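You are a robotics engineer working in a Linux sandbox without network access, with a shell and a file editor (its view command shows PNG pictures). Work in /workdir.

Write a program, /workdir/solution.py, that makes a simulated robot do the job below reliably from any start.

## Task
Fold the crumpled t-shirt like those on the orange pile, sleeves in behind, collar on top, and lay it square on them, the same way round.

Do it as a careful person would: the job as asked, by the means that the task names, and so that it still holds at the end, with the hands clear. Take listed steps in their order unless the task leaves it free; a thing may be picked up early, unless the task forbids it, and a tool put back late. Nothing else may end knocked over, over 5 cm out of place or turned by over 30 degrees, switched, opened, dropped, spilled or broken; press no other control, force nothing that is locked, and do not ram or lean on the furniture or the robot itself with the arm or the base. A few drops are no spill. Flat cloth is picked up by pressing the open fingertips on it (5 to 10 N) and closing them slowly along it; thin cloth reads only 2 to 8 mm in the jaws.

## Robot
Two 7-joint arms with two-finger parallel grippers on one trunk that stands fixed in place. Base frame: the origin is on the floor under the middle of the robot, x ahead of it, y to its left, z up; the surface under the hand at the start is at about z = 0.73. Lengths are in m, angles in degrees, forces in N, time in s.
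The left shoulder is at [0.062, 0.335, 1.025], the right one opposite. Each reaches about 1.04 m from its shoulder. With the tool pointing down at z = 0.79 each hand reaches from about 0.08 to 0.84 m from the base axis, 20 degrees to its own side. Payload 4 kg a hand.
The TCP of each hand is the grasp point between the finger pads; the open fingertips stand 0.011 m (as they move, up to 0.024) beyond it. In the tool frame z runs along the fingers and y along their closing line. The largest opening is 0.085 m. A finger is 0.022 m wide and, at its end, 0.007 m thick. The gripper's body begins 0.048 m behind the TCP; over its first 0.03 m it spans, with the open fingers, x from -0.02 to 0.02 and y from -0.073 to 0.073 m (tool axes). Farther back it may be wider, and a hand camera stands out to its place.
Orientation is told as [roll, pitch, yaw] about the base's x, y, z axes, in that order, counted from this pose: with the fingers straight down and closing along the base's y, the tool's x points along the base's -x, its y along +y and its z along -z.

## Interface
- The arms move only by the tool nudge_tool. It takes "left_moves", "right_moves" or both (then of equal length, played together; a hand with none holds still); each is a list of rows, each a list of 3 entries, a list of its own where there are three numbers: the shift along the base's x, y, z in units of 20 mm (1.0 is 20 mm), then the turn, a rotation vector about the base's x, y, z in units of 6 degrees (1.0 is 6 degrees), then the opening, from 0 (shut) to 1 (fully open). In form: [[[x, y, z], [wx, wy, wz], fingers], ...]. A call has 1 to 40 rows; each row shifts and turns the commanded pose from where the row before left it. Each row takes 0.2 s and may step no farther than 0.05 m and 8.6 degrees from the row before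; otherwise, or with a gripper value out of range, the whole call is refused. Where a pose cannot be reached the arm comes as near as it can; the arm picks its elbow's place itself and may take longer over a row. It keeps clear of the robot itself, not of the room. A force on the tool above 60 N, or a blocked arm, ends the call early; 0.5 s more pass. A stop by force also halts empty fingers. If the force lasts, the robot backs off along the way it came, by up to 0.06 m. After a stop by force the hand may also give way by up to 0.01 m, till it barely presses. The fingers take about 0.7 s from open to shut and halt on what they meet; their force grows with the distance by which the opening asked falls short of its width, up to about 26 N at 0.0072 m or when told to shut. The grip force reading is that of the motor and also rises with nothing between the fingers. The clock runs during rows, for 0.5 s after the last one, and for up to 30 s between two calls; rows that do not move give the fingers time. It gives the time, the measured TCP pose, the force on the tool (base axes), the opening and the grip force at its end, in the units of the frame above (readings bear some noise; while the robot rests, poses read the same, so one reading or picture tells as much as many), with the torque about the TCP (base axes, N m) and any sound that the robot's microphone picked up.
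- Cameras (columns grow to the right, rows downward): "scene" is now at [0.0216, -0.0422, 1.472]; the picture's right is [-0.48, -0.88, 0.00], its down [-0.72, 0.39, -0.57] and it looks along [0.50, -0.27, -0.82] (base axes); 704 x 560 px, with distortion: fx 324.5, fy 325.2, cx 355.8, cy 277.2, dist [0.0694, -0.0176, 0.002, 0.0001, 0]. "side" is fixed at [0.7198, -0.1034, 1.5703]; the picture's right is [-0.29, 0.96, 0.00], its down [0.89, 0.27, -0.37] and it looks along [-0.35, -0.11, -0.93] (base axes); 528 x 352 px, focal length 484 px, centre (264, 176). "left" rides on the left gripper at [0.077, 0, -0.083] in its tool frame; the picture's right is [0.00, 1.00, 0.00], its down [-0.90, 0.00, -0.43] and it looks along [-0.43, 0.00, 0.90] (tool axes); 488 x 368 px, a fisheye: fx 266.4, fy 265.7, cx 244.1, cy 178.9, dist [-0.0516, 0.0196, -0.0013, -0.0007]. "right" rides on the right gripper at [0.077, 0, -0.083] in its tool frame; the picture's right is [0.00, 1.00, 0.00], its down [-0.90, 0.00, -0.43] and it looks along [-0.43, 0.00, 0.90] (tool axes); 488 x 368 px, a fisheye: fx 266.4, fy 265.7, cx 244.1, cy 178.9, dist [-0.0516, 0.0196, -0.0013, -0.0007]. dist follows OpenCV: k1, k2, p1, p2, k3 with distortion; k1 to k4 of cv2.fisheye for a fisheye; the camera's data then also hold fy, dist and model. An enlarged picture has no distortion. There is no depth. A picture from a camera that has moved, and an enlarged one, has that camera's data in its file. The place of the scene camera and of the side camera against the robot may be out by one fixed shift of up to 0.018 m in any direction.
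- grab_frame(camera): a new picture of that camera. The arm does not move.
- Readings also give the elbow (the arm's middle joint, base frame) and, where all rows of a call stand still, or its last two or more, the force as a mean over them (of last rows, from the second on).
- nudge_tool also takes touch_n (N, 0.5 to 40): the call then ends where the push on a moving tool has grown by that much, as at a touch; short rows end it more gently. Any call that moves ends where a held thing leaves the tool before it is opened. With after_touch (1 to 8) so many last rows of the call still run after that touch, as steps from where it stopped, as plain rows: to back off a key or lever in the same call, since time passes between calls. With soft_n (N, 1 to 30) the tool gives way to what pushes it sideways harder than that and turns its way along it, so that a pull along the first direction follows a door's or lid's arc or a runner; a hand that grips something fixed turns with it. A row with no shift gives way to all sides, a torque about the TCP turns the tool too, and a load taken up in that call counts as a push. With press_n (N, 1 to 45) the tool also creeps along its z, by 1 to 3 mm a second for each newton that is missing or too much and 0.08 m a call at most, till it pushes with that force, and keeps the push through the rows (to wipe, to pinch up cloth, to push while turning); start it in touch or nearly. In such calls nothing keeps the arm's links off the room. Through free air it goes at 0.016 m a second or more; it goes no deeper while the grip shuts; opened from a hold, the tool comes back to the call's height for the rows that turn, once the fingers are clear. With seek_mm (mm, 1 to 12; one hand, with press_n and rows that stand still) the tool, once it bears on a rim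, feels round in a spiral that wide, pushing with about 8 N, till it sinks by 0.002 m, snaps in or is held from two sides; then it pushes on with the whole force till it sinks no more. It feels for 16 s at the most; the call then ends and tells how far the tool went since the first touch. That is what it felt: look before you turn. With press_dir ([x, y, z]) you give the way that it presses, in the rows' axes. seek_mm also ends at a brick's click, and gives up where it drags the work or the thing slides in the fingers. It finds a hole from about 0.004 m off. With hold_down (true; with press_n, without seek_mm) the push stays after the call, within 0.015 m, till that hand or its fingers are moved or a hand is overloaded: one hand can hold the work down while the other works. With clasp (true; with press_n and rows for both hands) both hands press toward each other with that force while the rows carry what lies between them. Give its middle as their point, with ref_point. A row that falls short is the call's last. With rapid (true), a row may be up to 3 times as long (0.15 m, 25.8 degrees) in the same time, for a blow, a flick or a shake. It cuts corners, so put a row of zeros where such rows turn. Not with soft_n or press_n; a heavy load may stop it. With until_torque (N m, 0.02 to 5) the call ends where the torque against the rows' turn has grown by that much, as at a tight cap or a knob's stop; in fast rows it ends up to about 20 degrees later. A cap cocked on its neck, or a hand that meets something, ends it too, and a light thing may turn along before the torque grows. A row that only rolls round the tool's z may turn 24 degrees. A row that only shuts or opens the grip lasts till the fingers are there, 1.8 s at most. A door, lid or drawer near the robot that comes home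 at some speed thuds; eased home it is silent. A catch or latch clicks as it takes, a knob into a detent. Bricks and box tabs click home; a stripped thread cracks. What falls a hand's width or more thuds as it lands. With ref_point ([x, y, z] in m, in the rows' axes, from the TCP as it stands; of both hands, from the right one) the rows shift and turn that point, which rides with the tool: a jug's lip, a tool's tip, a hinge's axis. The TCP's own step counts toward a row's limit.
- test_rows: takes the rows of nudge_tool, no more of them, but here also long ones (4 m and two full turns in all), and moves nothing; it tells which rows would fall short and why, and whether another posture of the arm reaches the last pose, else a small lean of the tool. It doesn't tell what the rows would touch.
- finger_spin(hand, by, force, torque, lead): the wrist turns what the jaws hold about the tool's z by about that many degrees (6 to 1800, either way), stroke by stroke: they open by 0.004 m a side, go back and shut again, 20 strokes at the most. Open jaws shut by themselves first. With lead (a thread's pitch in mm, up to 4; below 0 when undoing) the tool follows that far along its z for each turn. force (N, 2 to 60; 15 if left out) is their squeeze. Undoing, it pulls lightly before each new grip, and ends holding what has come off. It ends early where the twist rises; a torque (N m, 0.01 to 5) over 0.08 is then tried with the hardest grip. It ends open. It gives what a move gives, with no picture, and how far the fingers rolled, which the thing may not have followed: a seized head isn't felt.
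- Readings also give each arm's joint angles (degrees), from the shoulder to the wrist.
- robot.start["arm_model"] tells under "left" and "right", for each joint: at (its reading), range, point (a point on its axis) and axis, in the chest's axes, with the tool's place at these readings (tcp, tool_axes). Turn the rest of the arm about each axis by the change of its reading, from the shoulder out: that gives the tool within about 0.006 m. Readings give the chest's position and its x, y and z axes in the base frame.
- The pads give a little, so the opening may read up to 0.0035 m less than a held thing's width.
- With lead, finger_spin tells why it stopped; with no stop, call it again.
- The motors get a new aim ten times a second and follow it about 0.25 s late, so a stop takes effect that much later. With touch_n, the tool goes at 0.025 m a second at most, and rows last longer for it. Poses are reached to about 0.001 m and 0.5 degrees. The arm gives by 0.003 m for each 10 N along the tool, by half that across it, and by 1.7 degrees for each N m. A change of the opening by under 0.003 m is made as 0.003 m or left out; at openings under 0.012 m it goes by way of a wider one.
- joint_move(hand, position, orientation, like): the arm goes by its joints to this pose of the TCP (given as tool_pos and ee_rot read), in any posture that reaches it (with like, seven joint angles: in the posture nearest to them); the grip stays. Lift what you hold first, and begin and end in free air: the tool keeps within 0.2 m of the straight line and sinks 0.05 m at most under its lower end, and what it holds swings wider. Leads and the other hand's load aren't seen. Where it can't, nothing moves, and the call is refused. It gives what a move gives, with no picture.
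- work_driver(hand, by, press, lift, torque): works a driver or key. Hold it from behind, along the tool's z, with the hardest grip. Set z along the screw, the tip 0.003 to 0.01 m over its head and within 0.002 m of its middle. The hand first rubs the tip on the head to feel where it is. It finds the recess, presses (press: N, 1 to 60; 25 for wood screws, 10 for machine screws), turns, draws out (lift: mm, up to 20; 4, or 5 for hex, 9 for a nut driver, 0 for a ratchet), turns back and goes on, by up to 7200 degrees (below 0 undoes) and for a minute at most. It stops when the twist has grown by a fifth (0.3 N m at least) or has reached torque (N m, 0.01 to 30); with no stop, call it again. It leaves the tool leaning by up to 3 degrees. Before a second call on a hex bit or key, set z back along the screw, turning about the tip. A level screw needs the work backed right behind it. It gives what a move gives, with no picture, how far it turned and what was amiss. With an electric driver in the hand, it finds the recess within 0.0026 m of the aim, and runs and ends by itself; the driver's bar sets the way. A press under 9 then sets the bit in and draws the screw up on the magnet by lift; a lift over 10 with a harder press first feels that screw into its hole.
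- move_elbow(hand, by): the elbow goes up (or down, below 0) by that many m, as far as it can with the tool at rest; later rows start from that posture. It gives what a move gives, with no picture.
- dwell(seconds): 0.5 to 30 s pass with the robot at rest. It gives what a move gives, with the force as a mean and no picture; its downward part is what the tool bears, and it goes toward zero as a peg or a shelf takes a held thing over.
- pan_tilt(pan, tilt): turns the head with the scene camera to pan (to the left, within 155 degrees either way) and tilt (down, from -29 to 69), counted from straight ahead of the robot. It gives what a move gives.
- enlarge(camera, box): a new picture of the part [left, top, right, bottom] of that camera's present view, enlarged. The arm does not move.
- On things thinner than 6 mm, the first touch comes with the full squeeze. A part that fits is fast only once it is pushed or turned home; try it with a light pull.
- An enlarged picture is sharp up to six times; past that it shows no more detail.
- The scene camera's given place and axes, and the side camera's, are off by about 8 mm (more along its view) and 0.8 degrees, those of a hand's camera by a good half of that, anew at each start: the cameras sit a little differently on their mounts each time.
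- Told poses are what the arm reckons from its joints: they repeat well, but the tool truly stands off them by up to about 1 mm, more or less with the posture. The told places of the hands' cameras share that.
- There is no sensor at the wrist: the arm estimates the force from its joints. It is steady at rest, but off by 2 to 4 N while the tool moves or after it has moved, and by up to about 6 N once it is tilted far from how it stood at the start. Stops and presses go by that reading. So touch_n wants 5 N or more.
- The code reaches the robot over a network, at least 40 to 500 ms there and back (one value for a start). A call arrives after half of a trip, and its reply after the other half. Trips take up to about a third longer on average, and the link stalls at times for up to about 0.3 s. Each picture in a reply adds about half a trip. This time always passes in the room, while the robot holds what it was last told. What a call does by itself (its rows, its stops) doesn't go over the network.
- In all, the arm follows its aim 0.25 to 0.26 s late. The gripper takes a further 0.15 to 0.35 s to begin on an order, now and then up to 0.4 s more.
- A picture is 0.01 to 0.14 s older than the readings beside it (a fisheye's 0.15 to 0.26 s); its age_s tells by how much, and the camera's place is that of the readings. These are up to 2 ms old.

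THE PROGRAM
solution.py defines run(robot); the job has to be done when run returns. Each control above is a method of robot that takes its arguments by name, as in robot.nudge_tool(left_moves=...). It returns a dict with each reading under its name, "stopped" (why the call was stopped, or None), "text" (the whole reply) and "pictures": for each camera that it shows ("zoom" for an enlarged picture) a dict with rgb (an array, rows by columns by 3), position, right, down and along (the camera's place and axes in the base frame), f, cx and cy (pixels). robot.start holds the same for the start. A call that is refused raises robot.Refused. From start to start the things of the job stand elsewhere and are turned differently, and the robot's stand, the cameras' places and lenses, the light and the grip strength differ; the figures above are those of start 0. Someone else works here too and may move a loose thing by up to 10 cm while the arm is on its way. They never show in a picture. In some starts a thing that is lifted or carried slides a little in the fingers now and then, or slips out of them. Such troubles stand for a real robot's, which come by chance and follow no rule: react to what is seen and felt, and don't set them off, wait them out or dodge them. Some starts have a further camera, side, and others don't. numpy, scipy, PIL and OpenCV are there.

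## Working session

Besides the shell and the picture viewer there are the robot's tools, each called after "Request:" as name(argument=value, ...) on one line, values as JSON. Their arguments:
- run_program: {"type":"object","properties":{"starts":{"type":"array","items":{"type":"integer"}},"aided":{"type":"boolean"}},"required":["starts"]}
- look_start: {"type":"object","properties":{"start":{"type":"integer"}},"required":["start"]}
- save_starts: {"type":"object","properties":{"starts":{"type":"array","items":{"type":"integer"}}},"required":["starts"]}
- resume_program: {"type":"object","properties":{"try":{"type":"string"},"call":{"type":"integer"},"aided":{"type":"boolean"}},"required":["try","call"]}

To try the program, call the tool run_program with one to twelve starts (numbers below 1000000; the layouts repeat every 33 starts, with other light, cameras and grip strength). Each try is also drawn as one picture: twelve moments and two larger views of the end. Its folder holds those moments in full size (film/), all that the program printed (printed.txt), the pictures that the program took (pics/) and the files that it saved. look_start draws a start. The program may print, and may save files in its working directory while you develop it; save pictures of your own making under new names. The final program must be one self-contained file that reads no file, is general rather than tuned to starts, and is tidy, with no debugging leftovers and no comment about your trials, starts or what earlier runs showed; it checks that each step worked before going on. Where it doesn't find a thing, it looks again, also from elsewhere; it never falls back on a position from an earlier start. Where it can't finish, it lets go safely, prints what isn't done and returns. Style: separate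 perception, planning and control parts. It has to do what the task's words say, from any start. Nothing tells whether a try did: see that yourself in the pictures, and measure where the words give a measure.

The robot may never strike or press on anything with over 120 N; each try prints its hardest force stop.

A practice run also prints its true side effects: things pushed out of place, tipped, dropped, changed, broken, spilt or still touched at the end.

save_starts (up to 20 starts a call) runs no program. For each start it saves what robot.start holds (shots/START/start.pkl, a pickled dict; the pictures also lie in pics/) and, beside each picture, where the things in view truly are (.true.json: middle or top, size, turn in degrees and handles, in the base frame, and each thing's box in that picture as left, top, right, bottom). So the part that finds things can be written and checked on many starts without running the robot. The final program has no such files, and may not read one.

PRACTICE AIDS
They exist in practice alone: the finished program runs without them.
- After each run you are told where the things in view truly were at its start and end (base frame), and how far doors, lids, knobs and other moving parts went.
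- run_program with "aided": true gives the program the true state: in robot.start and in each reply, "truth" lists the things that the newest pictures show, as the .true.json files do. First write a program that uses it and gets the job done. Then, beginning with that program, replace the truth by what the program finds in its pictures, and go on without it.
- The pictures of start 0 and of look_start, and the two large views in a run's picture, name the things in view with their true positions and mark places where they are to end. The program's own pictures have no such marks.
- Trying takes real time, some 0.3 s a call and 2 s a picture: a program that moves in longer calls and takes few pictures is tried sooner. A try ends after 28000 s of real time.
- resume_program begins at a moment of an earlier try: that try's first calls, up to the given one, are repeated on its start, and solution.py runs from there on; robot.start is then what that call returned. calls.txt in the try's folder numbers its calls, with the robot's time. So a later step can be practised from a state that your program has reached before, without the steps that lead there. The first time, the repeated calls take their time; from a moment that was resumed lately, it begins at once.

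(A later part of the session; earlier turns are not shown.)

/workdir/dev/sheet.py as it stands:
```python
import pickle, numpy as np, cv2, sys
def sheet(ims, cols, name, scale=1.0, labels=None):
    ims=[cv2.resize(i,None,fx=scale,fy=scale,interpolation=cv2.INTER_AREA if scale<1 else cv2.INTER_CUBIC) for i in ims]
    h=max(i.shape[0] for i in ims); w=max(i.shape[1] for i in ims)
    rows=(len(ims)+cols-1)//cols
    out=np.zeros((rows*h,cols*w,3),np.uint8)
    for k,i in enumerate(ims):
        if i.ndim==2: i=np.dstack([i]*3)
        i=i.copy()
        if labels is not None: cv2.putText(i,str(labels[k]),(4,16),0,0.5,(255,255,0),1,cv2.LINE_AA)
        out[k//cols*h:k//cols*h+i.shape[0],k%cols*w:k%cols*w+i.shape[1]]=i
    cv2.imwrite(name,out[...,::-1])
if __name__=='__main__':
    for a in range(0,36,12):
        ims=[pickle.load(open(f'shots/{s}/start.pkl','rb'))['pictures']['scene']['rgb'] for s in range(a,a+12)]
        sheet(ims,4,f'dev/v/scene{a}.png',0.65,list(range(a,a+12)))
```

Request:
run_program(starts=[627,630,631,633,634,636,639,640,642,643,646,648])

```text
start 627: the program ran to its end; ended at 378 s after 151 calls; force stops 0; side effects: none; picture: runs/049_start627/film.png
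truly, at the start (base frame, m): crumpled t-shirt middle [0.604, -0.153, 0.75], its own corners (two of the hem, then the upper outer ends) [[0.652, -0.257, 0.732], [0.564, -0.174, 0.731], [0.611, -0.087, 0.731], [0.682, -0.17, 0.737]], the middle of its top edge [0.62, -0.197, 0.742], 27% lying open; folded orange t-shirt middle [0.61, -0.436, 0.78], turned -90.0 degrees; folded orange t-shirt middle [0.615, -0.432, 0.76], turned -89.0 degrees; folded orange t-shirt middle [0.608, -0.44, 0.74], turned -91.0 degrees; red peg middle [0.52, 0.287, 0.774], turned -90.0 degrees; red peg middle [0.56, 0.287, 0.774], turned -90.0 degrees; red peg middle [0.6, 0.287, 0.774], turned -90.0 degrees; red peg middle [0.64, 0.287, 0.774], turned -90.0 degrees
truly, at the end (base frame, m): crumpled t-shirt middle [0.601, -0.432, 0.802], its own corners (two of the hem, then the upper outer ends) [[0.697, -0.381, 0.802], [0.687, -0.485, 0.798], [0.62, -0.392, 0.799], [0.609, -0.462, 0.802]], the middle of its top edge [0.683, -0.422, 0.803], 28% lying open; red peg middle [0.52, 0.287, 0.774], turned -90.0 degrees; red peg middle [0.56, 0.287, 0.774], turned -90.0 degrees; red peg middle [0.6, 0.287, 0.774], turned -90.0 degrees; folded orange t-shirt middle [0.61, -0.436, 0.78], turned -90.0 degrees; folded orange t-shirt middle [0.615, -0.432, 0.76], turned -89.0 degrees; folded orange t-shirt middle [0.608, -0.44, 0.74], turned -91.0 degrees; red peg middle [0.64, 0.287, 0.774], turned -90.0 degrees
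The shirt lies folded on the pile.

start 630: the program ran to its end; ended at 312 s after 132 calls; force stops 0; side effects: none; picture: runs/049_start630/film.png
truly, at the start (base frame, m): crumpled t-shirt middle [0.572, -0.098, 0.75], its own corners (two of the hem, then the upper outer ends) [[0.646, -0.184, 0.732], [0.538, -0.128, 0.731], [0.56, -0.032, 0.731], [0.651, -0.093, 0.737]], the middle of its top edge [0.599, -0.135, 0.742], 27% lying open; folded orange t-shirt middle [0.61, -0.386, 0.78], turned -90.0 degrees; folded orange t-shirt middle [0.616, -0.381, 0.76], turned -89.0 degrees; folded orange t-shirt middle [0.608, -0.39, 0.74], turned -91.0 degrees; red peg middle [0.52, 0.337, 0.774], turned -90.0 degrees; red peg middle [0.56, 0.337, 0.774], turned -90.0 degrees; red peg middle [0.6, 0.337, 0.774], turned -90.0 degrees; red peg middle [0.64, 0.337, 0.774], turned -90.0 degrees
truly, at the end (base frame, m): crumpled t-shirt middle [0.596, -0.387, 0.805], its own corners (two of the hem, then the upper outer ends) [[0.68, -0.353, 0.8], [0.681, -0.421, 0.799], [0.613, -0.36, 0.8], [0.615, -0.399, 0.804]], the middle of its top edge [0.68, -0.393, 0.798], 26% lying open; red peg middle [0.52, 0.337, 0.774], turned -90.0 degrees; red peg middle [0.56, 0.337, 0.774], turned -90.0 degrees; red peg middle [0.6, 0.337, 0.774], turned -90.0 degrees; folded orange t-shirt middle [0.61, -0.386, 0.78], turned -90.0 degrees; folded orange t-shirt middle [0.616, -0.381, 0.76], turned -89.0 degrees; folded orange t-shirt middle [0.608, -0.39, 0.74], turned -91.0 degrees; red peg middle [0.64, 0.337, 0.774], turned -90.0 degrees; red peg middle [0.68, 0.337, 0.774], turned -90.0 degrees
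The shirt lies folded on the pile.

start 631: the program ran to its end; ended at 348 s after 139 calls; force stops 0; side effects: none; picture: runs/049_start631/film.png
truly, at the start (base frame, m): crumpled t-shirt middle [0.569, -0.178, 0.75], its own corners (two of the hem, then the upper outer ends) [[0.615, -0.283, 0.732], [0.528, -0.197, 0.731], [0.579, -0.112, 0.731], [0.646, -0.197, 0.737]], the middle of its top edge [0.584, -0.222, 0.742], 26% lying open; folded orange t-shirt middle [0.61, -0.436, 0.78], turned -90.0 degrees; folded orange t-shirt middle [0.615, -0.432, 0.76], turned -89.0 degrees; folded orange t-shirt middle [0.608, -0.44, 0.74], turned -91.0 degrees; red peg middle [0.52, 0.287, 0.774], turned -90.0 degrees; red peg middle [0.56, 0.287, 0.774], turned -90.0 degrees; red peg middle [0.6, 0.287, 0.774], turned -90.0 degrees; red peg middle [0.64, 0.287, 0.774], turned -90.0 degrees
truly, at the end (base frame, m): crumpled t-shirt middle [0.595, -0.432, 0.803], its own corners (two of the hem, then the upper outer ends) [[0.692, -0.404, 0.799], [0.683, -0.473, 0.8], [0.587, -0.378, 0.798], [0.599, -0.456, 0.801]], the middle of its top edge [0.679, -0.426, 0.803], 26% lying open; red peg middle [0.52, 0.287, 0.774], turned -90.0 degrees; red peg middle [0.56, 0.287, 0.774], turned -90.0 degrees; red peg middle [0.6, 0.287, 0.774], turned -90.0 degrees; folded orange t-shirt middle [0.61, -0.436, 0.78], turned -90.0 degrees; folded orange t-shirt middle [0.615, -0.432, 0.76], turned -89.0 degrees; folded orange t-shirt middle [0.608, -0.44, 0.74], turned -91.0 degrees; red peg middle [0.64, 0.287, 0.774], turned -90.0 degrees
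The shirt lies folded on the pile.

start 633: the program ran to its end; ended at 361 s after 140 calls; force stops 0; side effects: none; picture: runs/049_start633/film.png
truly, at the start (base frame, m): crumpled t-shirt middle [0.654, -0.254, 0.75], its own corners (two of the hem, then the upper outer ends) [[0.74, -0.329, 0.732], [0.625, -0.289, 0.731], [0.634, -0.191, 0.731], [0.731, -0.238, 0.737]], the middle of its top edge [0.687, -0.287, 0.742], 26% lying open; folded orange t-shirt middle [0.66, -0.536, 0.78], turned -90.0 degrees; folded orange t-shirt middle [0.665, -0.532, 0.76], turned -89.0 degrees; folded orange t-shirt middle [0.658, -0.54, 0.74], turned -91.0 degrees; red peg middle [0.57, 0.187, 0.774], turned -90.0 degrees; red peg middle [0.61, 0.187, 0.774], turned -90.0 degrees
truly, at the end (base frame, m): crumpled t-shirt middle [0.656, -0.533, 0.803], its own corners (two of the hem, then the upper outer ends) [[0.74, -0.475, 0.798], [0.74, -0.586, 0.803], [0.689, -0.507, 0.799], [0.695, -0.547, 0.803]], the middle of its top edge [0.737, -0.535, 0.798], 29% lying open; red peg middle [0.57, 0.187, 0.774], turned -90.0 degrees; safety goggles middle [0.15, 0.73, 0.757], turned -80.0 degrees; red peg middle [0.61, 0.187, 0.774], turned -90.0 degrees
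The shirt lies folded on the pile.

start 634: the program ran to its end; ended at 336 s after 142 calls; force stops 0; side effects: none; picture: runs/049_start634/film.png
truly, at the start (base frame, m): crumpled t-shirt middle [0.587, -0.076, 0.75], its own corners (two of the hem, then the upper outer ends) [[0.683, -0.138, 0.732], [0.563, -0.114, 0.731], [0.559, -0.015, 0.731], [0.662, -0.049, 0.737]], the middle of its top edge [0.624, -0.104, 0.742], 27% lying open; folded orange t-shirt middle [0.66, -0.336, 0.78], turned -90.0 degrees; folded orange t-shirt middle [0.665, -0.332, 0.76], turned -89.0 degrees; folded orange t-shirt middle [0.658, -0.34, 0.74], turned -91.0 degrees; red peg middle [0.57, 0.387, 0.774], turned -90.0 degrees; red peg middle [0.61, 0.387, 0.774], turned -90.0 degrees; red peg middle [0.65, 0.387, 0.774], turned -90.0 degrees; red peg middle [0.69, 0.387, 0.774], turned -90.0 degrees; red peg middle [0.73, 0.387, 0.774], turned -90.0 degrees; red peg middle [0.77, 0.387, 0.774], turned -90.0 degrees
truly, at the end (base frame, m): crumpled t-shirt middle [0.646, -0.336, 0.804], its own corners (two of the hem, then the upper outer ends) [[0.736, -0.308, 0.798], [0.726, -0.374, 0.796], [0.664, -0.303, 0.799], [0.658, -0.385, 0.804]], the middle of its top edge [0.733, -0.334, 0.798], 26% lying open; red peg middle [0.57, 0.387, 0.774], turned -90.0 degrees; red peg middle [0.61, 0.387, 0.774], turned -90.0 degrees; folded orange t-shirt middle [0.66, -0.336, 0.78], turned -90.0 degrees; red peg middle [0.65, 0.387, 0.774], turned -90.0 degrees; folded orange t-shirt middle [0.665, -0.332, 0.76], turned -89.0 degrees; folded orange t-shirt middle [0.658, -0.34, 0.74], turned -91.0 degrees
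The shirt lies folded on the pile.

start 636: the program ran to its end; ended at 362 s after 139 calls; force stops 0; side effects: none; picture: runs/049_start636/film.png
truly, at the start (base frame, m): crumpled t-shirt middle [0.57, -0.168, 0.75], its own corners (two of the hem, then the upper outer ends) [[0.628, -0.267, 0.732], [0.532, -0.192, 0.731], [0.572, -0.102, 0.731], [0.649, -0.178, 0.737]], the middle of its top edge [0.591, -0.211, 0.742], 26% lying open; folded orange t-shirt middle [0.56, -0.436, 0.78], turned -90.0 degrees; folded orange t-shirt middle [0.566, -0.431, 0.76], turned -89.0 degrees; folded orange t-shirt middle [0.558, -0.44, 0.74], turned -91.0 degrees; red peg middle [0.47, 0.287, 0.774], turned -90.0 degrees; red peg middle [0.51, 0.287, 0.774], turned -90.0 degrees; red peg middle [0.55, 0.287, 0.774], turned -90.0 degrees; red peg middle [0.59, 0.287, 0.774], turned -90.0 degrees
truly, at the end (base frame, m): crumpled t-shirt middle [0.552, -0.435, 0.803], its own corners (two of the hem, then the upper outer ends) [[0.639, -0.385, 0.802], [0.636, -0.498, 0.8], [0.575, -0.432, 0.795], [0.562, -0.47, 0.802]], the middle of its top edge [0.634, -0.432, 0.799], 28% lying open; red peg middle [0.47, 0.287, 0.774], turned -90.0 degrees; red peg middle [0.51, 0.287, 0.774], turned -90.0 degrees; red peg middle [0.55, 0.287, 0.774], turned -90.0 degrees; folded orange t-shirt middle [0.56, -0.436, 0.78], turned -90.0 degrees; folded orange t-shirt middle [0.566, -0.431, 0.76], turned -89.0 degrees; folded orange t-shirt middle [0.558, -0.44, 0.74], turned -91.0 degrees; red peg middle [0.59, 0.287, 0.774], turned -90.0 degrees; red peg middle [0.63, 0.287, 0.774], turned -90.0 degrees; red peg middle [0.67, 0.287, 0.774], turned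 -90.0 degrees
The shirt lies folded on the pile.

start 639: the program ran to its end; ended at 385 s after 147 calls; force stops 0; side effects: none; picture: runs/049_start639/film.png
truly, at the start (base frame, m): crumpled t-shirt middle [0.604, -0.153, 0.75], its own corners (two of the hem, then the upper outer ends) [[0.631, -0.264, 0.732], [0.561, -0.164, 0.731], [0.625, -0.089, 0.731], [0.677, -0.185, 0.737]], the middle of its top edge [0.611, -0.199, 0.742], 26% lying open; folded orange t-shirt middle [0.66, -0.436, 0.78], turned -90.0 degrees; folded orange t-shirt middle [0.665, -0.432, 0.76], turned -89.0 degrees; folded orange t-shirt middle [0.658, -0.44, 0.74], turned -91.0 degrees; red peg middle [0.57, 0.287, 0.774], turned -90.0 degrees; red peg middle [0.61, 0.287, 0.774], turned -90.0 degrees
truly, at the end (base frame, m): crumpled t-shirt middle [0.65, -0.435, 0.803], its own corners (two of the hem, then the upper outer ends) [[0.744, -0.391, 0.801], [0.732, -0.485, 0.795], [0.668, -0.401, 0.798], [0.661, -0.45, 0.804]], the middle of its top edge [0.733, -0.446, 0.795], 27% lying open; red peg middle [0.57, 0.287, 0.774], turned -90.0 degrees; red peg middle [0.61, 0.287, 0.774], turned -90.0 degrees; red peg middle [0.65, 0.287, 0.774], turned -90.0 degrees; folded orange t-shirt middle [0.66, -0.436, 0.78], turned -90.0 degrees; folded orange t-shirt middle [0.665, -0.432, 0.76], turned -89.0 degrees; folded orange t-shirt middle [0.658, -0.44, 0.74], turned -91.0 degrees
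The shirt lies folded on the pile.

start 640: the program ran to its end; ended at 345 s after 139 calls; force stops 0; side effects: none; picture: runs/049_start640/film.png
truly, at the start (base frame, m): crumpled t-shirt middle [0.542, -0.093, 0.75], its own corners (two of the hem, then the upper outer ends) [[0.574, -0.203, 0.732], [0.499, -0.106, 0.731], [0.56, -0.028, 0.731], [0.616, -0.122, 0.737]], the middle of its top edge [0.552, -0.138, 0.742], 27% lying open; folded orange t-shirt middle [0.56, -0.386, 0.78], turned -90.0 degrees; folded orange t-shirt middle [0.565, -0.382, 0.76], turned -89.0 degrees; folded orange t-shirt middle [0.558, -0.39, 0.74], turned -91.0 degrees; red peg middle [0.55, 0.337, 0.774], turned -90.0 degrees; red peg middle [0.51, 0.337, 0.774], turned -90.0 degrees; red peg middle [0.59, 0.337, 0.774], turned -90.0 degrees; red peg middle [0.47, 0.337, 0.774], turned -90.0 degrees; red peg middle [0.63, 0.337, 0.774], turned -90.0 degrees; red peg middle [0.67, 0.337, 0.774], turned -90.0 degrees
truly, at the end (base frame, m): crumpled t-shirt middle [0.549, -0.383, 0.803], its own corners (two of the hem, then the upper outer ends) [[0.638, -0.331, 0.801], [0.631, -0.437, 0.801], [0.577, -0.343, 0.8], [0.575, -0.377, 0.8]], the middle of its top edge [0.632, -0.383, 0.797], 27% lying open; red peg middle [0.47, 0.337, 0.774], turned -90.0 degrees; red peg middle [0.51, 0.337, 0.774], turned -90.0 degrees; folded orange t-shirt middle [0.56, -0.386, 0.78], turned -90.0 degrees; red peg middle [0.55, 0.337, 0.774], turned -90.0 degrees; folded orange t-shirt middle [0.565, -0.382, 0.76], turned -89.0 degrees; folded orange t-shirt middle [0.558, -0.39, 0.74], turned -91.0 degrees; red peg middle [0.59, 0.337, 0.774], turned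 -90.0 degrees; red peg middle [0.63, 0.337, 0.774], turned -90.0 degrees; red peg middle [0.67, 0.337, 0.774], turned -90.0 degrees
The shirt lies folded on the pile.

start 642: the program ran to its end; ended at 970 s after 358 calls; force stops 0; side effects: none; picture: runs/049_start642/film.png
truly, at the start (base frame, m): crumpled t-shirt middle [0.52, -0.163, 0.75], its own corners (two of the hem, then the upper outer ends) [[0.571, -0.266, 0.732], [0.481, -0.184, 0.731], [0.527, -0.097, 0.731], [0.599, -0.178, 0.737]], the middle of its top edge [0.538, -0.206, 0.742], 27% lying open; folded orange t-shirt middle [0.56, -0.436, 0.78], turned -90.0 degrees; folded orange t-shirt middle [0.566, -0.431, 0.76], turned -89.0 degrees; folded orange t-shirt middle [0.558, -0.44, 0.74], turned -91.0 degrees; red peg middle [0.55, 0.287, 0.774], turned -90.0 degrees; red peg middle [0.51, 0.287, 0.774], turned -90.0 degrees; red peg middle [0.59, 0.287, 0.774], turned -90.0 degrees; red peg middle [0.47, 0.287, 0.774], turned -90.0 degrees; red peg middle [0.63, 0.287, 0.774], turned -90.0 degrees; red peg middle [0.67, 0.287, 0.774], turned -90.0 degrees
truly, at the end (base frame, m): crumpled t-shirt middle [0.555, -0.437, 0.803], its own corners (two of the hem, then the upper outer ends) [[0.639, -0.394, 0.798], [0.639, -0.484, 0.797], [0.587, -0.43, 0.795], [0.601, -0.446, 0.801]], the middle of its top edge [0.639, -0.443, 0.796], 28% lying open; red peg middle [0.47, 0.287, 0.774], turned -90.0 degrees; red peg middle [0.51, 0.287, 0.774], turned -90.0 degrees; red peg middle [0.55, 0.287, 0.774], turned -90.0 degrees; folded orange t-shirt middle [0.56, -0.436, 0.78], turned -90.0 degrees; folded orange t-shirt middle [0.566, -0.431, 0.76],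 turned -89.0 degrees; folded orange t-shirt middle [0.558, -0.44, 0.74], turned -91.0 degrees; red peg middle [0.59, 0.287, 0.774], turned -90.0 degrees; red peg middle [0.63, 0.287, 0.774], turned -90.0 degrees; red peg middle [0.67, 0.287, 0.774], turned -90.0 degrees
Trying again, as no shirt hangs from the right hand.
Trying again, as no shirt hangs from the right hand.
Trying again, as the right hand holds no cloth.
Trying again, as the left hand holds no cloth.
The shirt lies folded on the pile.

start 643: the program ran to its end; ended at 333 s after 139 calls; force stops 0; side effects: none; picture: runs/049_start643/film.png
truly, at the start (base frame, m): crumpled t-shirt middle [0.535, -0.158, 0.75], its own corners (two of the hem, then the upper outer ends) [[0.608, -0.246, 0.732], [0.501, -0.187, 0.731], [0.526, -0.092, 0.731], [0.614, -0.155, 0.737]], the middle of its top edge [0.562, -0.196, 0.742], 26% lying open; red peg middle [0.47, 0.287, 0.774], turned -90.0 degrees; red peg middle [0.51, 0.287, 0.774], turned -90.0 degrees; red peg middle [0.55, 0.287, 0.774], turned -90.0 degrees; folded orange t-shirt middle [0.56, -0.436, 0.78], turned -90.0 degrees; red peg middle [0.59, 0.287, 0.774], turned -90.0 degrees; folded orange t-shirt middle [0.565, -0.432, 0.76], turned -89.0 degrees; red peg middle [0.63, 0.287, 0.774], turned -90.0 degrees; folded orange t-shirt middle [0.558, -0.44, 0.74], turned -91.0 degrees; red peg middle [0.67, 0.287, 0.774], turned -90.0 degrees
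truly, at the end (base frame, m): crumpled t-shirt middle [0.552, -0.435, 0.803], its own corners (two of the hem, then the upper outer ends) [[0.637, -0.392, 0.798], [0.643, -0.496, 0.797], [0.565, -0.398, 0.799], [0.562, -0.436, 0.802]], the middle of its top edge [0.637, -0.425, 0.802], 27% lying open; red peg middle [0.47, 0.287, 0.774], turned -90.0 degrees; red peg middle [0.51, 0.287, 0.774], turned -90.0 degrees; red peg middle [0.55, 0.287, 0.774], turned -90.0 degrees; folded orange t-shirt middle [0.56, -0.436, 0.78], turned -90.0 degrees; folded orange t-shirt middle [0.565, -0.432, 0.76], turned -89.0 degrees; folded orange t-shirt middle [0.558, -0.44, 0.74], turned -91.0 degrees; red peg middle [0.59, 0.287, 0.774], turned -90.0 degrees; red peg middle [0.63, 0.287, 0.774], turned -90.0 degrees; red peg middle [0.67, 0.287, 0.774], turned -90.0 degrees
The shirt lies folded on the pile.

start 646: the program ran to its end; ended at 360 s after 135 calls; force stops 0; side effects: none; picture: runs/049_start646/film.png
truly, at the start (base frame, m): crumpled t-shirt middle [0.591, -0.086, 0.75], its own corners (two of the hem, then the upper outer ends) [[0.665, -0.173, 0.732], [0.557, -0.116, 0.731], [0.58, -0.02, 0.731], [0.67, -0.081, 0.737]], the middle of its top edge [0.618, -0.124, 0.742], 27% lying open; folded orange t-shirt middle [0.61, -0.336, 0.78], turned -90.0 degrees; folded orange t-shirt middle [0.615, -0.332, 0.76], turned -89.0 degrees; folded orange t-shirt middle [0.608, -0.34, 0.74], turned -91.0 degrees; red peg middle [0.52, 0.387, 0.774], turned -90.0 degrees; red peg middle [0.56, 0.387, 0.774], turned -90.0 degrees; red peg middle [0.6, 0.387, 0.774], turned -90.0 degrees; red peg middle [0.64, 0.387, 0.774], turned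 -90.0 degrees
truly, at the end (base frame, m): crumpled t-shirt middle [0.599, -0.337, 0.804], its own corners (two of the hem, then the upper outer ends) [[0.694, -0.302, 0.802], [0.68, -0.388, 0.795], [0.621, -0.288, 0.799], [0.604, -0.369, 0.802]], the middle of its top edge [0.683, -0.332, 0.802], 27% lying open; red peg middle [0.52, 0.387, 0.774], turned -90.0 degrees; red peg middle [0.56, 0.387, 0.774], turned -90.0 degrees; folded orange t-shirt middle [0.61, -0.336, 0.78], turned -90.0 degrees; red peg middle [0.6, 0.387, 0.774], turned -90.0 degrees; folded orange t-shirt middle [0.615, -0.332, 0.76], turned -89.0 degrees; folded orange t-shirt middle [0.608, -0.34, 0.74], turned -91.0 degrees; red peg middle [0.64, 0.387, 0.774], turned -90.0 degrees; red peg middle [0.68, 0.387, 0.774], turned -90.0 degrees
The shirt lies folded on the pile.

start 648: the program ran to its end; ended at 399 s after 136 calls; force stops 0; side effects: none; picture: runs/049_start648/film.png
truly, at the start (base frame, m): crumpled t-shirt middle [0.61, -0.267, 0.75], its own corners (two of the hem, then the upper outer ends) [[0.662, -0.369, 0.732], [0.571, -0.289, 0.731], [0.616, -0.201, 0.731], [0.689, -0.282, 0.737]], the middle of its top edge [0.628, -0.31, 0.742], 27% lying open; red peg middle [0.47, 0.187, 0.774], turned -90.0 degrees; red peg middle [0.51, 0.187, 0.774], turned -90.0 degrees; red peg middle [0.55, 0.187, 0.774], turned -90.0 degrees; red peg middle [0.59, 0.187, 0.774], turned -90.0 degrees; red peg middle [0.63, 0.187, 0.774], turned -90.0 degrees; red peg middle [0.67, 0.187, 0.774], turned -90.0 degrees; folded orange t-shirt middle [0.56, -0.536, 0.78], turned -90.0 degrees
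truly, at the end (base frame, m): crumpled t-shirt middle [0.551, -0.535, 0.804], its own corners (two of the hem, then the upper outer ends) [[0.639, -0.501, 0.801], [0.641, -0.577, 0.799], [0.562, -0.513, 0.799], [0.551, -0.557, 0.807]], the middle of its top edge [0.637, -0.537, 0.801], 26% lying open; red peg middle [0.47, 0.187, 0.774], turned -90.0 degrees; red peg middle [0.51, 0.187, 0.774], turned -90.0 degrees; red peg middle [0.55, 0.187, 0.774], turned -90.0 degrees; folded orange t-shirt middle [0.56, -0.536, 0.78], turned -90.0 degrees; folded orange t-shirt middle [0.566, -0.531, 0.76], turned -89.0 degrees; folded orange t-shirt middle [0.558, -0.54, 0.74], turned -91.0 degrees; red peg middle [0.59, 0.187, 0.774], turned -90.0 degrees; red peg middle [0.63, 0.187, 0.774], turned -90.0 degrees
The shirt lies folded on the pile.
```

```bash
cd /workdir && python3 dev/judge.py 049 300 6
```

```text
627 beyond pile far 1 near -0 left 10 right 2 | size [178 158] turn -0 sticks out 10 print off middle 6
630 beyond pile far -5 near -1 left -2 right -1 | size [168 152] turn 2 sticks out 5 print off middle -7
631 beyond pile far -7 near 1 left 0 right -5 | size [173 152] turn 1 sticks out 3 print off middle 5
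633 beyond pile far 3 near -0 left 9 right 8 | size [181 165] turn 0 sticks out 10 print off middle -3
634 beyond pile far -2 near -0 left -4 right 0 | size [179 148] turn -4 sticks out 6 print off middle 2
636 beyond pile far 1 near -1 left 3 right 7 | size [173 162] turn -2 sticks out 6 print off middle 4
639 beyond pile far 1 near 3 left -3 right 4 | size [177 149] turn -4 sticks out 9 print off middle 0
640 beyond pile far -3 near 5 left 3 right 1 | size [178 154] turn -2 sticks out 7 print off middle 3
642 beyond pile far 3 near -1 left 6 right 7 | size [182 159] turn -2 sticks out 10 print off middle -8
643 beyond pile far 4 near -6 left 5 right -0 | size [174 155] turn 1 sticks out 7 print off middle 3
646 beyond pile far -1 near 1 left -2 right 6 | size [175 159] turn -2 sticks out 4 print off middle 5
648 beyond pile far 6 near -4 left -3 right 2 | size [181 149] turn -2 sticks out 8 print off middle -9
```

View /workdir/dev/v/a.png

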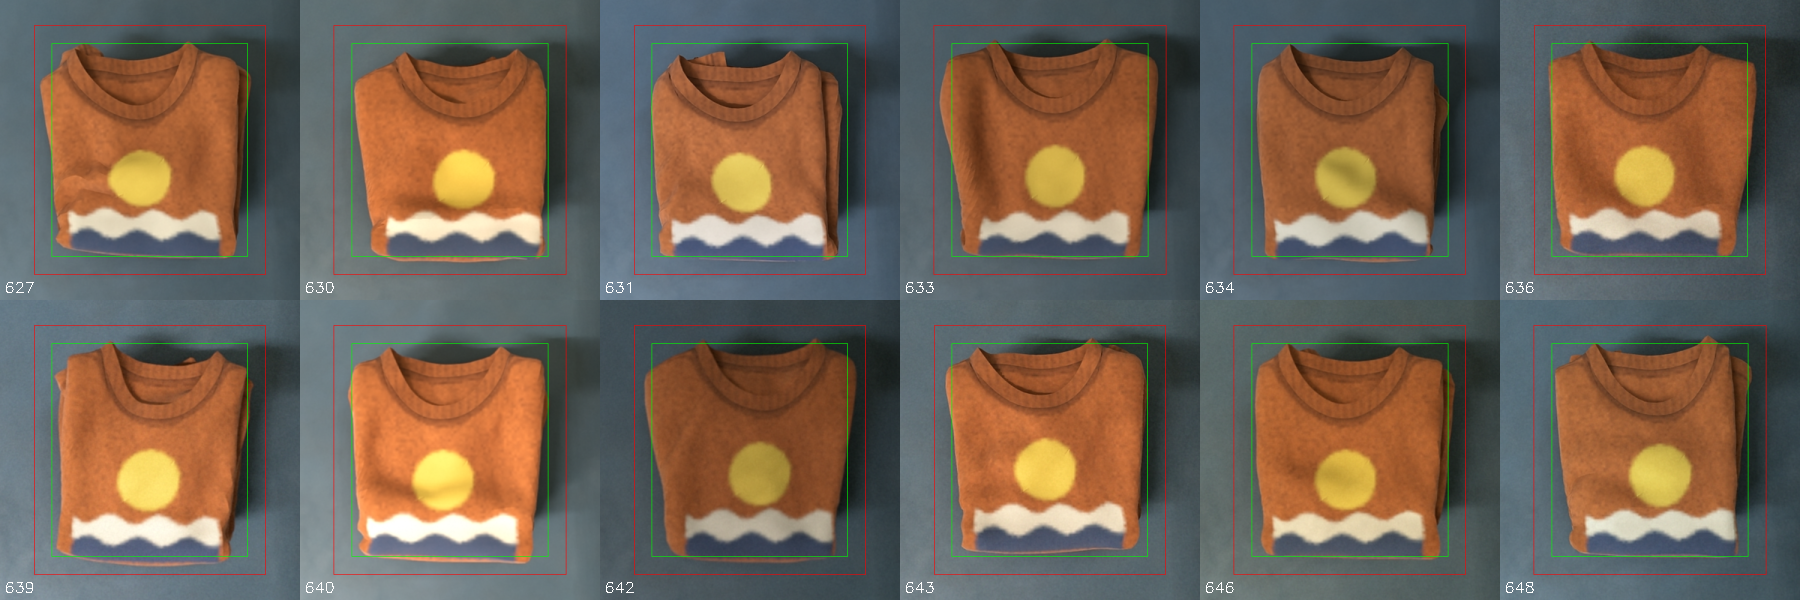

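View /workdir/runs/049_start642/film.png

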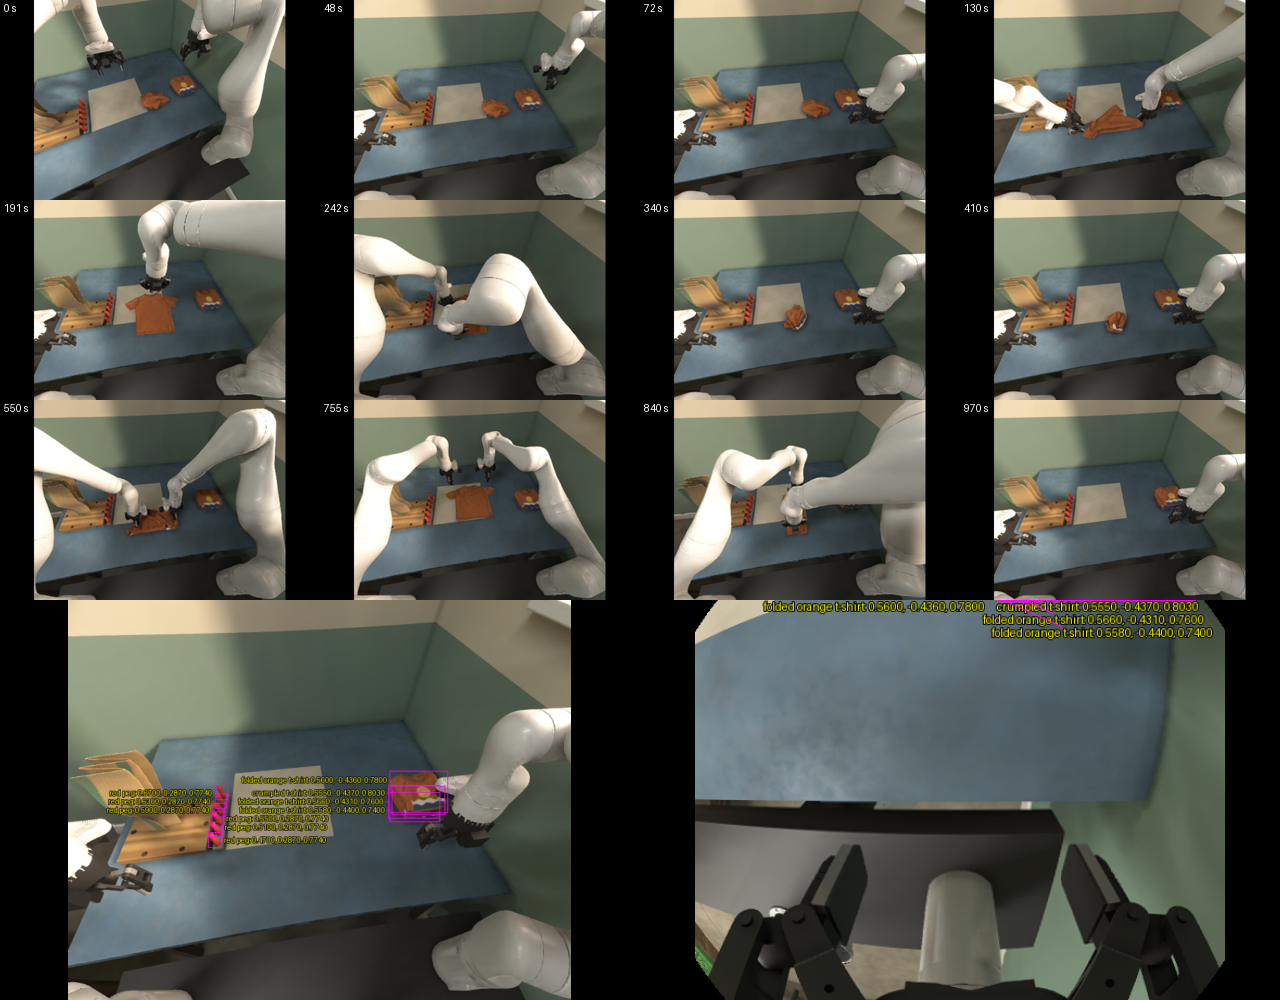

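```bash
cd /workdir && cat dev/all.py; python3 dev/all.py 049 642 150 12 site; sed -n 95,200p runs/049_start642/calls.txt | cut -c1-200
```

```text
# all.py run start size cols which(pile|site|all): looks of a final-build run
import sys,glob,cv2,json,numpy as np
sys.path.insert(0,'/workdir/dev')
from sheet import sheet
src=open('/workdir/dev/fin.py').read(); exec(src[:src.index('def load')])
def pic(f):
    d=json.load(open(f[:-3]+'json')); d['rgb']=cv2.imread(f)[...,::-1]; return d
d=f'/workdir/runs/{sys.argv[1]}_start{sys.argv[2]}'; c=L[int(sys.argv[2])%33]; size=int(sys.argv[3]); ims=[]
num=lambda f:int(f.split('/')[-1].split('_')[0])
zs=sorted(glob.glob(d+'/pics/*zoom.png'),key=num); zn={num(f) for f in zs}
rs=[f for f in sorted(glob.glob(d+'/pics/*right.png'),key=num) if num(f) and num(f)+1 not in zn]
sights=[]
for f in rs[:5]:
    su=[x for x in map(sun_on,garments(Plan(View(pic(f)),c,0.15,0.79))) if x]
    if su: x=min(su,key=lambda x:length(x.centre-c)); sights.append((x.plan.view.picture,x.plan.view.project(x.ray[1])))
place,mount,mis=locate_and_calibrate(sights,at_height(c,0.79)); top=place[2]; print(place,mount,mis); P=None
for f in zs:
    v=View(pic(f),mount); onpile=abs(v.position[1]-c[1])<0.04; txt=''
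    if onpile and sys.argv[5]!='site':
        bare=abs(v.position[2]-(top-0.008+0.325))<0.006
        p=Plan(v,c,0.15,top-0.008 if bare else top+0.015,0.15/260); g=max(garments(p),key=lambda g:g.area)
        if collar_heading(g) is None: pass
        elif bare: P=packet_of(g,collar_heading(g),top); txt=f'pile {creasing(g):.0f}'; print(num(f),txt,P.size.round(3))
        elif P:
            l=lie_of(g,P); k=packet_of(g,l.frame.angle,top); txt=f'm{l.misfit*1000:.0f} o{l.overhang*1000:.0f} c{creasing(g)-creasing(P.garment):.0f} b{k.bulge*1000:.0f} L{k.size[0]*1000:.0f}'; print(num(f),txt,l.is_neat)
        im=p.rgb[40:-40,40:-40]
    elif not onpile and sys.argv[5]!='pile':
        im=Plan(v,v.position[:2]+[0.035,0],0.24,0.735,0.001).rgb
    else: continue
    im=cv2.resize(im,(size,size),interpolation=cv2.INTER_AREA); cv2.putText(im,f'{num(f)} {txt}',(2,size-6),0,0.42,(255,255,255),1); ims.append(im)
sheet(ims,int(sys.argv[4]),'/workdir/dev/v/a.png',1)
[ 0.53528215 -0.43104218  0.78701137] [-0.00083232  0.00051141  0.00191427  0.00061185  0.00051544  0.00075335] 0.08668500877428187
95 257.8 s enlarge
96 261.6 s nudge_tool
97 263.4 s nudge_tool
98 271.2 s nudge_tool
99 275.6 s nudge_tool
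100 279.3 s nudge_tool
101 281.0 s nudge_tool
102 285.1 s nudge_tool
103 289.6 s joint_move
104 291.5 s nudge_tool
105 291.8 s grab_frame
106 292.4 s enlarge
107 295.0 s nudge_tool
108 296.7 s nudge_tool
109 304.7 s nudge_tool
110 309.2 s nudge_tool
111 312.5 s nudge_tool
112 314.9 s nudge_tool
113 315.9 s nudge_tool
114 316.2 s grab_frame
115 319.7 s nudge_tool
116 320.0 s grab_frame
117 324.9 s nudge_tool
118 329.3 s nudge_tool
119 332.1 s nudge_tool
120 333.3 s nudge_tool
121 334.4 s nudge_tool
122 338.6 s joint_move
123 340.0 s pan_tilt
124 340.3 s grab_frame
125 345.3 s joint_move
126 346.9 s nudge_tool
127 347.2 s grab_frame
128 347.8 s enlarge
129 351.9 s nudge_tool
130 353.6 s nudge_tool
131 357.3 s nudge_tool
132 361.1 s nudge_tool
133 363.5 s nudge_tool
134 366.0 s nudge_tool
135 367.0 s nudge_tool
136 367.3 s grab_frame
137 370.9 s nudge_tool
138 371.2 s grab_frame
139 377.0 s nudge_tool
140 377.4 s grab_frame
141 380.6 s nudge_tool
142 384.4 s nudge_tool
143 386.7 s nudge_tool
144 387.9 s nudge_tool
145 388.2 s grab_frame
146 392.3 s nudge_tool
147 399.9 s nudge_tool
148 402.6 s nudge_tool
149 403.6 s nudge_tool
150 404.6 s nudge_tool
151 408.7 s joint_move
152 410.0 s pan_tilt
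153 410.4 s grab_frame
154 415.3 s joint_move
155 416.9 s nudge_tool
156 417.3 s grab_frame
157 417.8 s enlarge
158 420.4 s nudge_tool
159 422.0 s nudge_tool
160 429.8 s nudge_tool
161 433.0 s nudge_tool
162 435.9 s nudge_tool
163 436.9 s nudge_tool
164 441.4 s joint_move
165 442.7 s pan_tilt
166 443.1 s grab_frame
167 447.1 s joint_move
168 448.8 s nudge_tool
169 449.2 s grab_frame
170 449.6 s enlarge
171 453.2 s nudge_tool
172 454.8 s nudge_tool
173 458.7 s nudge_tool
174 462.6 s nudge_tool
175 465.8 s nudge_tool
176 469.0 s nudge_tool
177 470.0 s nudge_tool
178 470.4 s grab_frame
179 473.8 s nudge_tool
180 474.3 s grab_frame
181 480.3 s nudge_tool
182 480.6 s grab_frame
183 483.7 s nudge_tool
184 492.8 s nudge_tool
185 495.6 s nudge_tool
186 496.6 s nudge_tool
187 497.0 s grab_frame
188 500.5 s nudge_tool
189 500.8 s grab_frame
190 506.6 s nudge_tool
191 506.9 s grab_frame
192 509.7 s nudge_tool
193 522.2 s nudge_tool
194 529.6 s nudge_tool
195 532.5 s nudge_tool
196 533.7 s nudge_tool
197 537.0 s nudge_tool
198 540.2 s joint_move
199 542.0 s nudge_tool
200 542.3 s grab_frame
```

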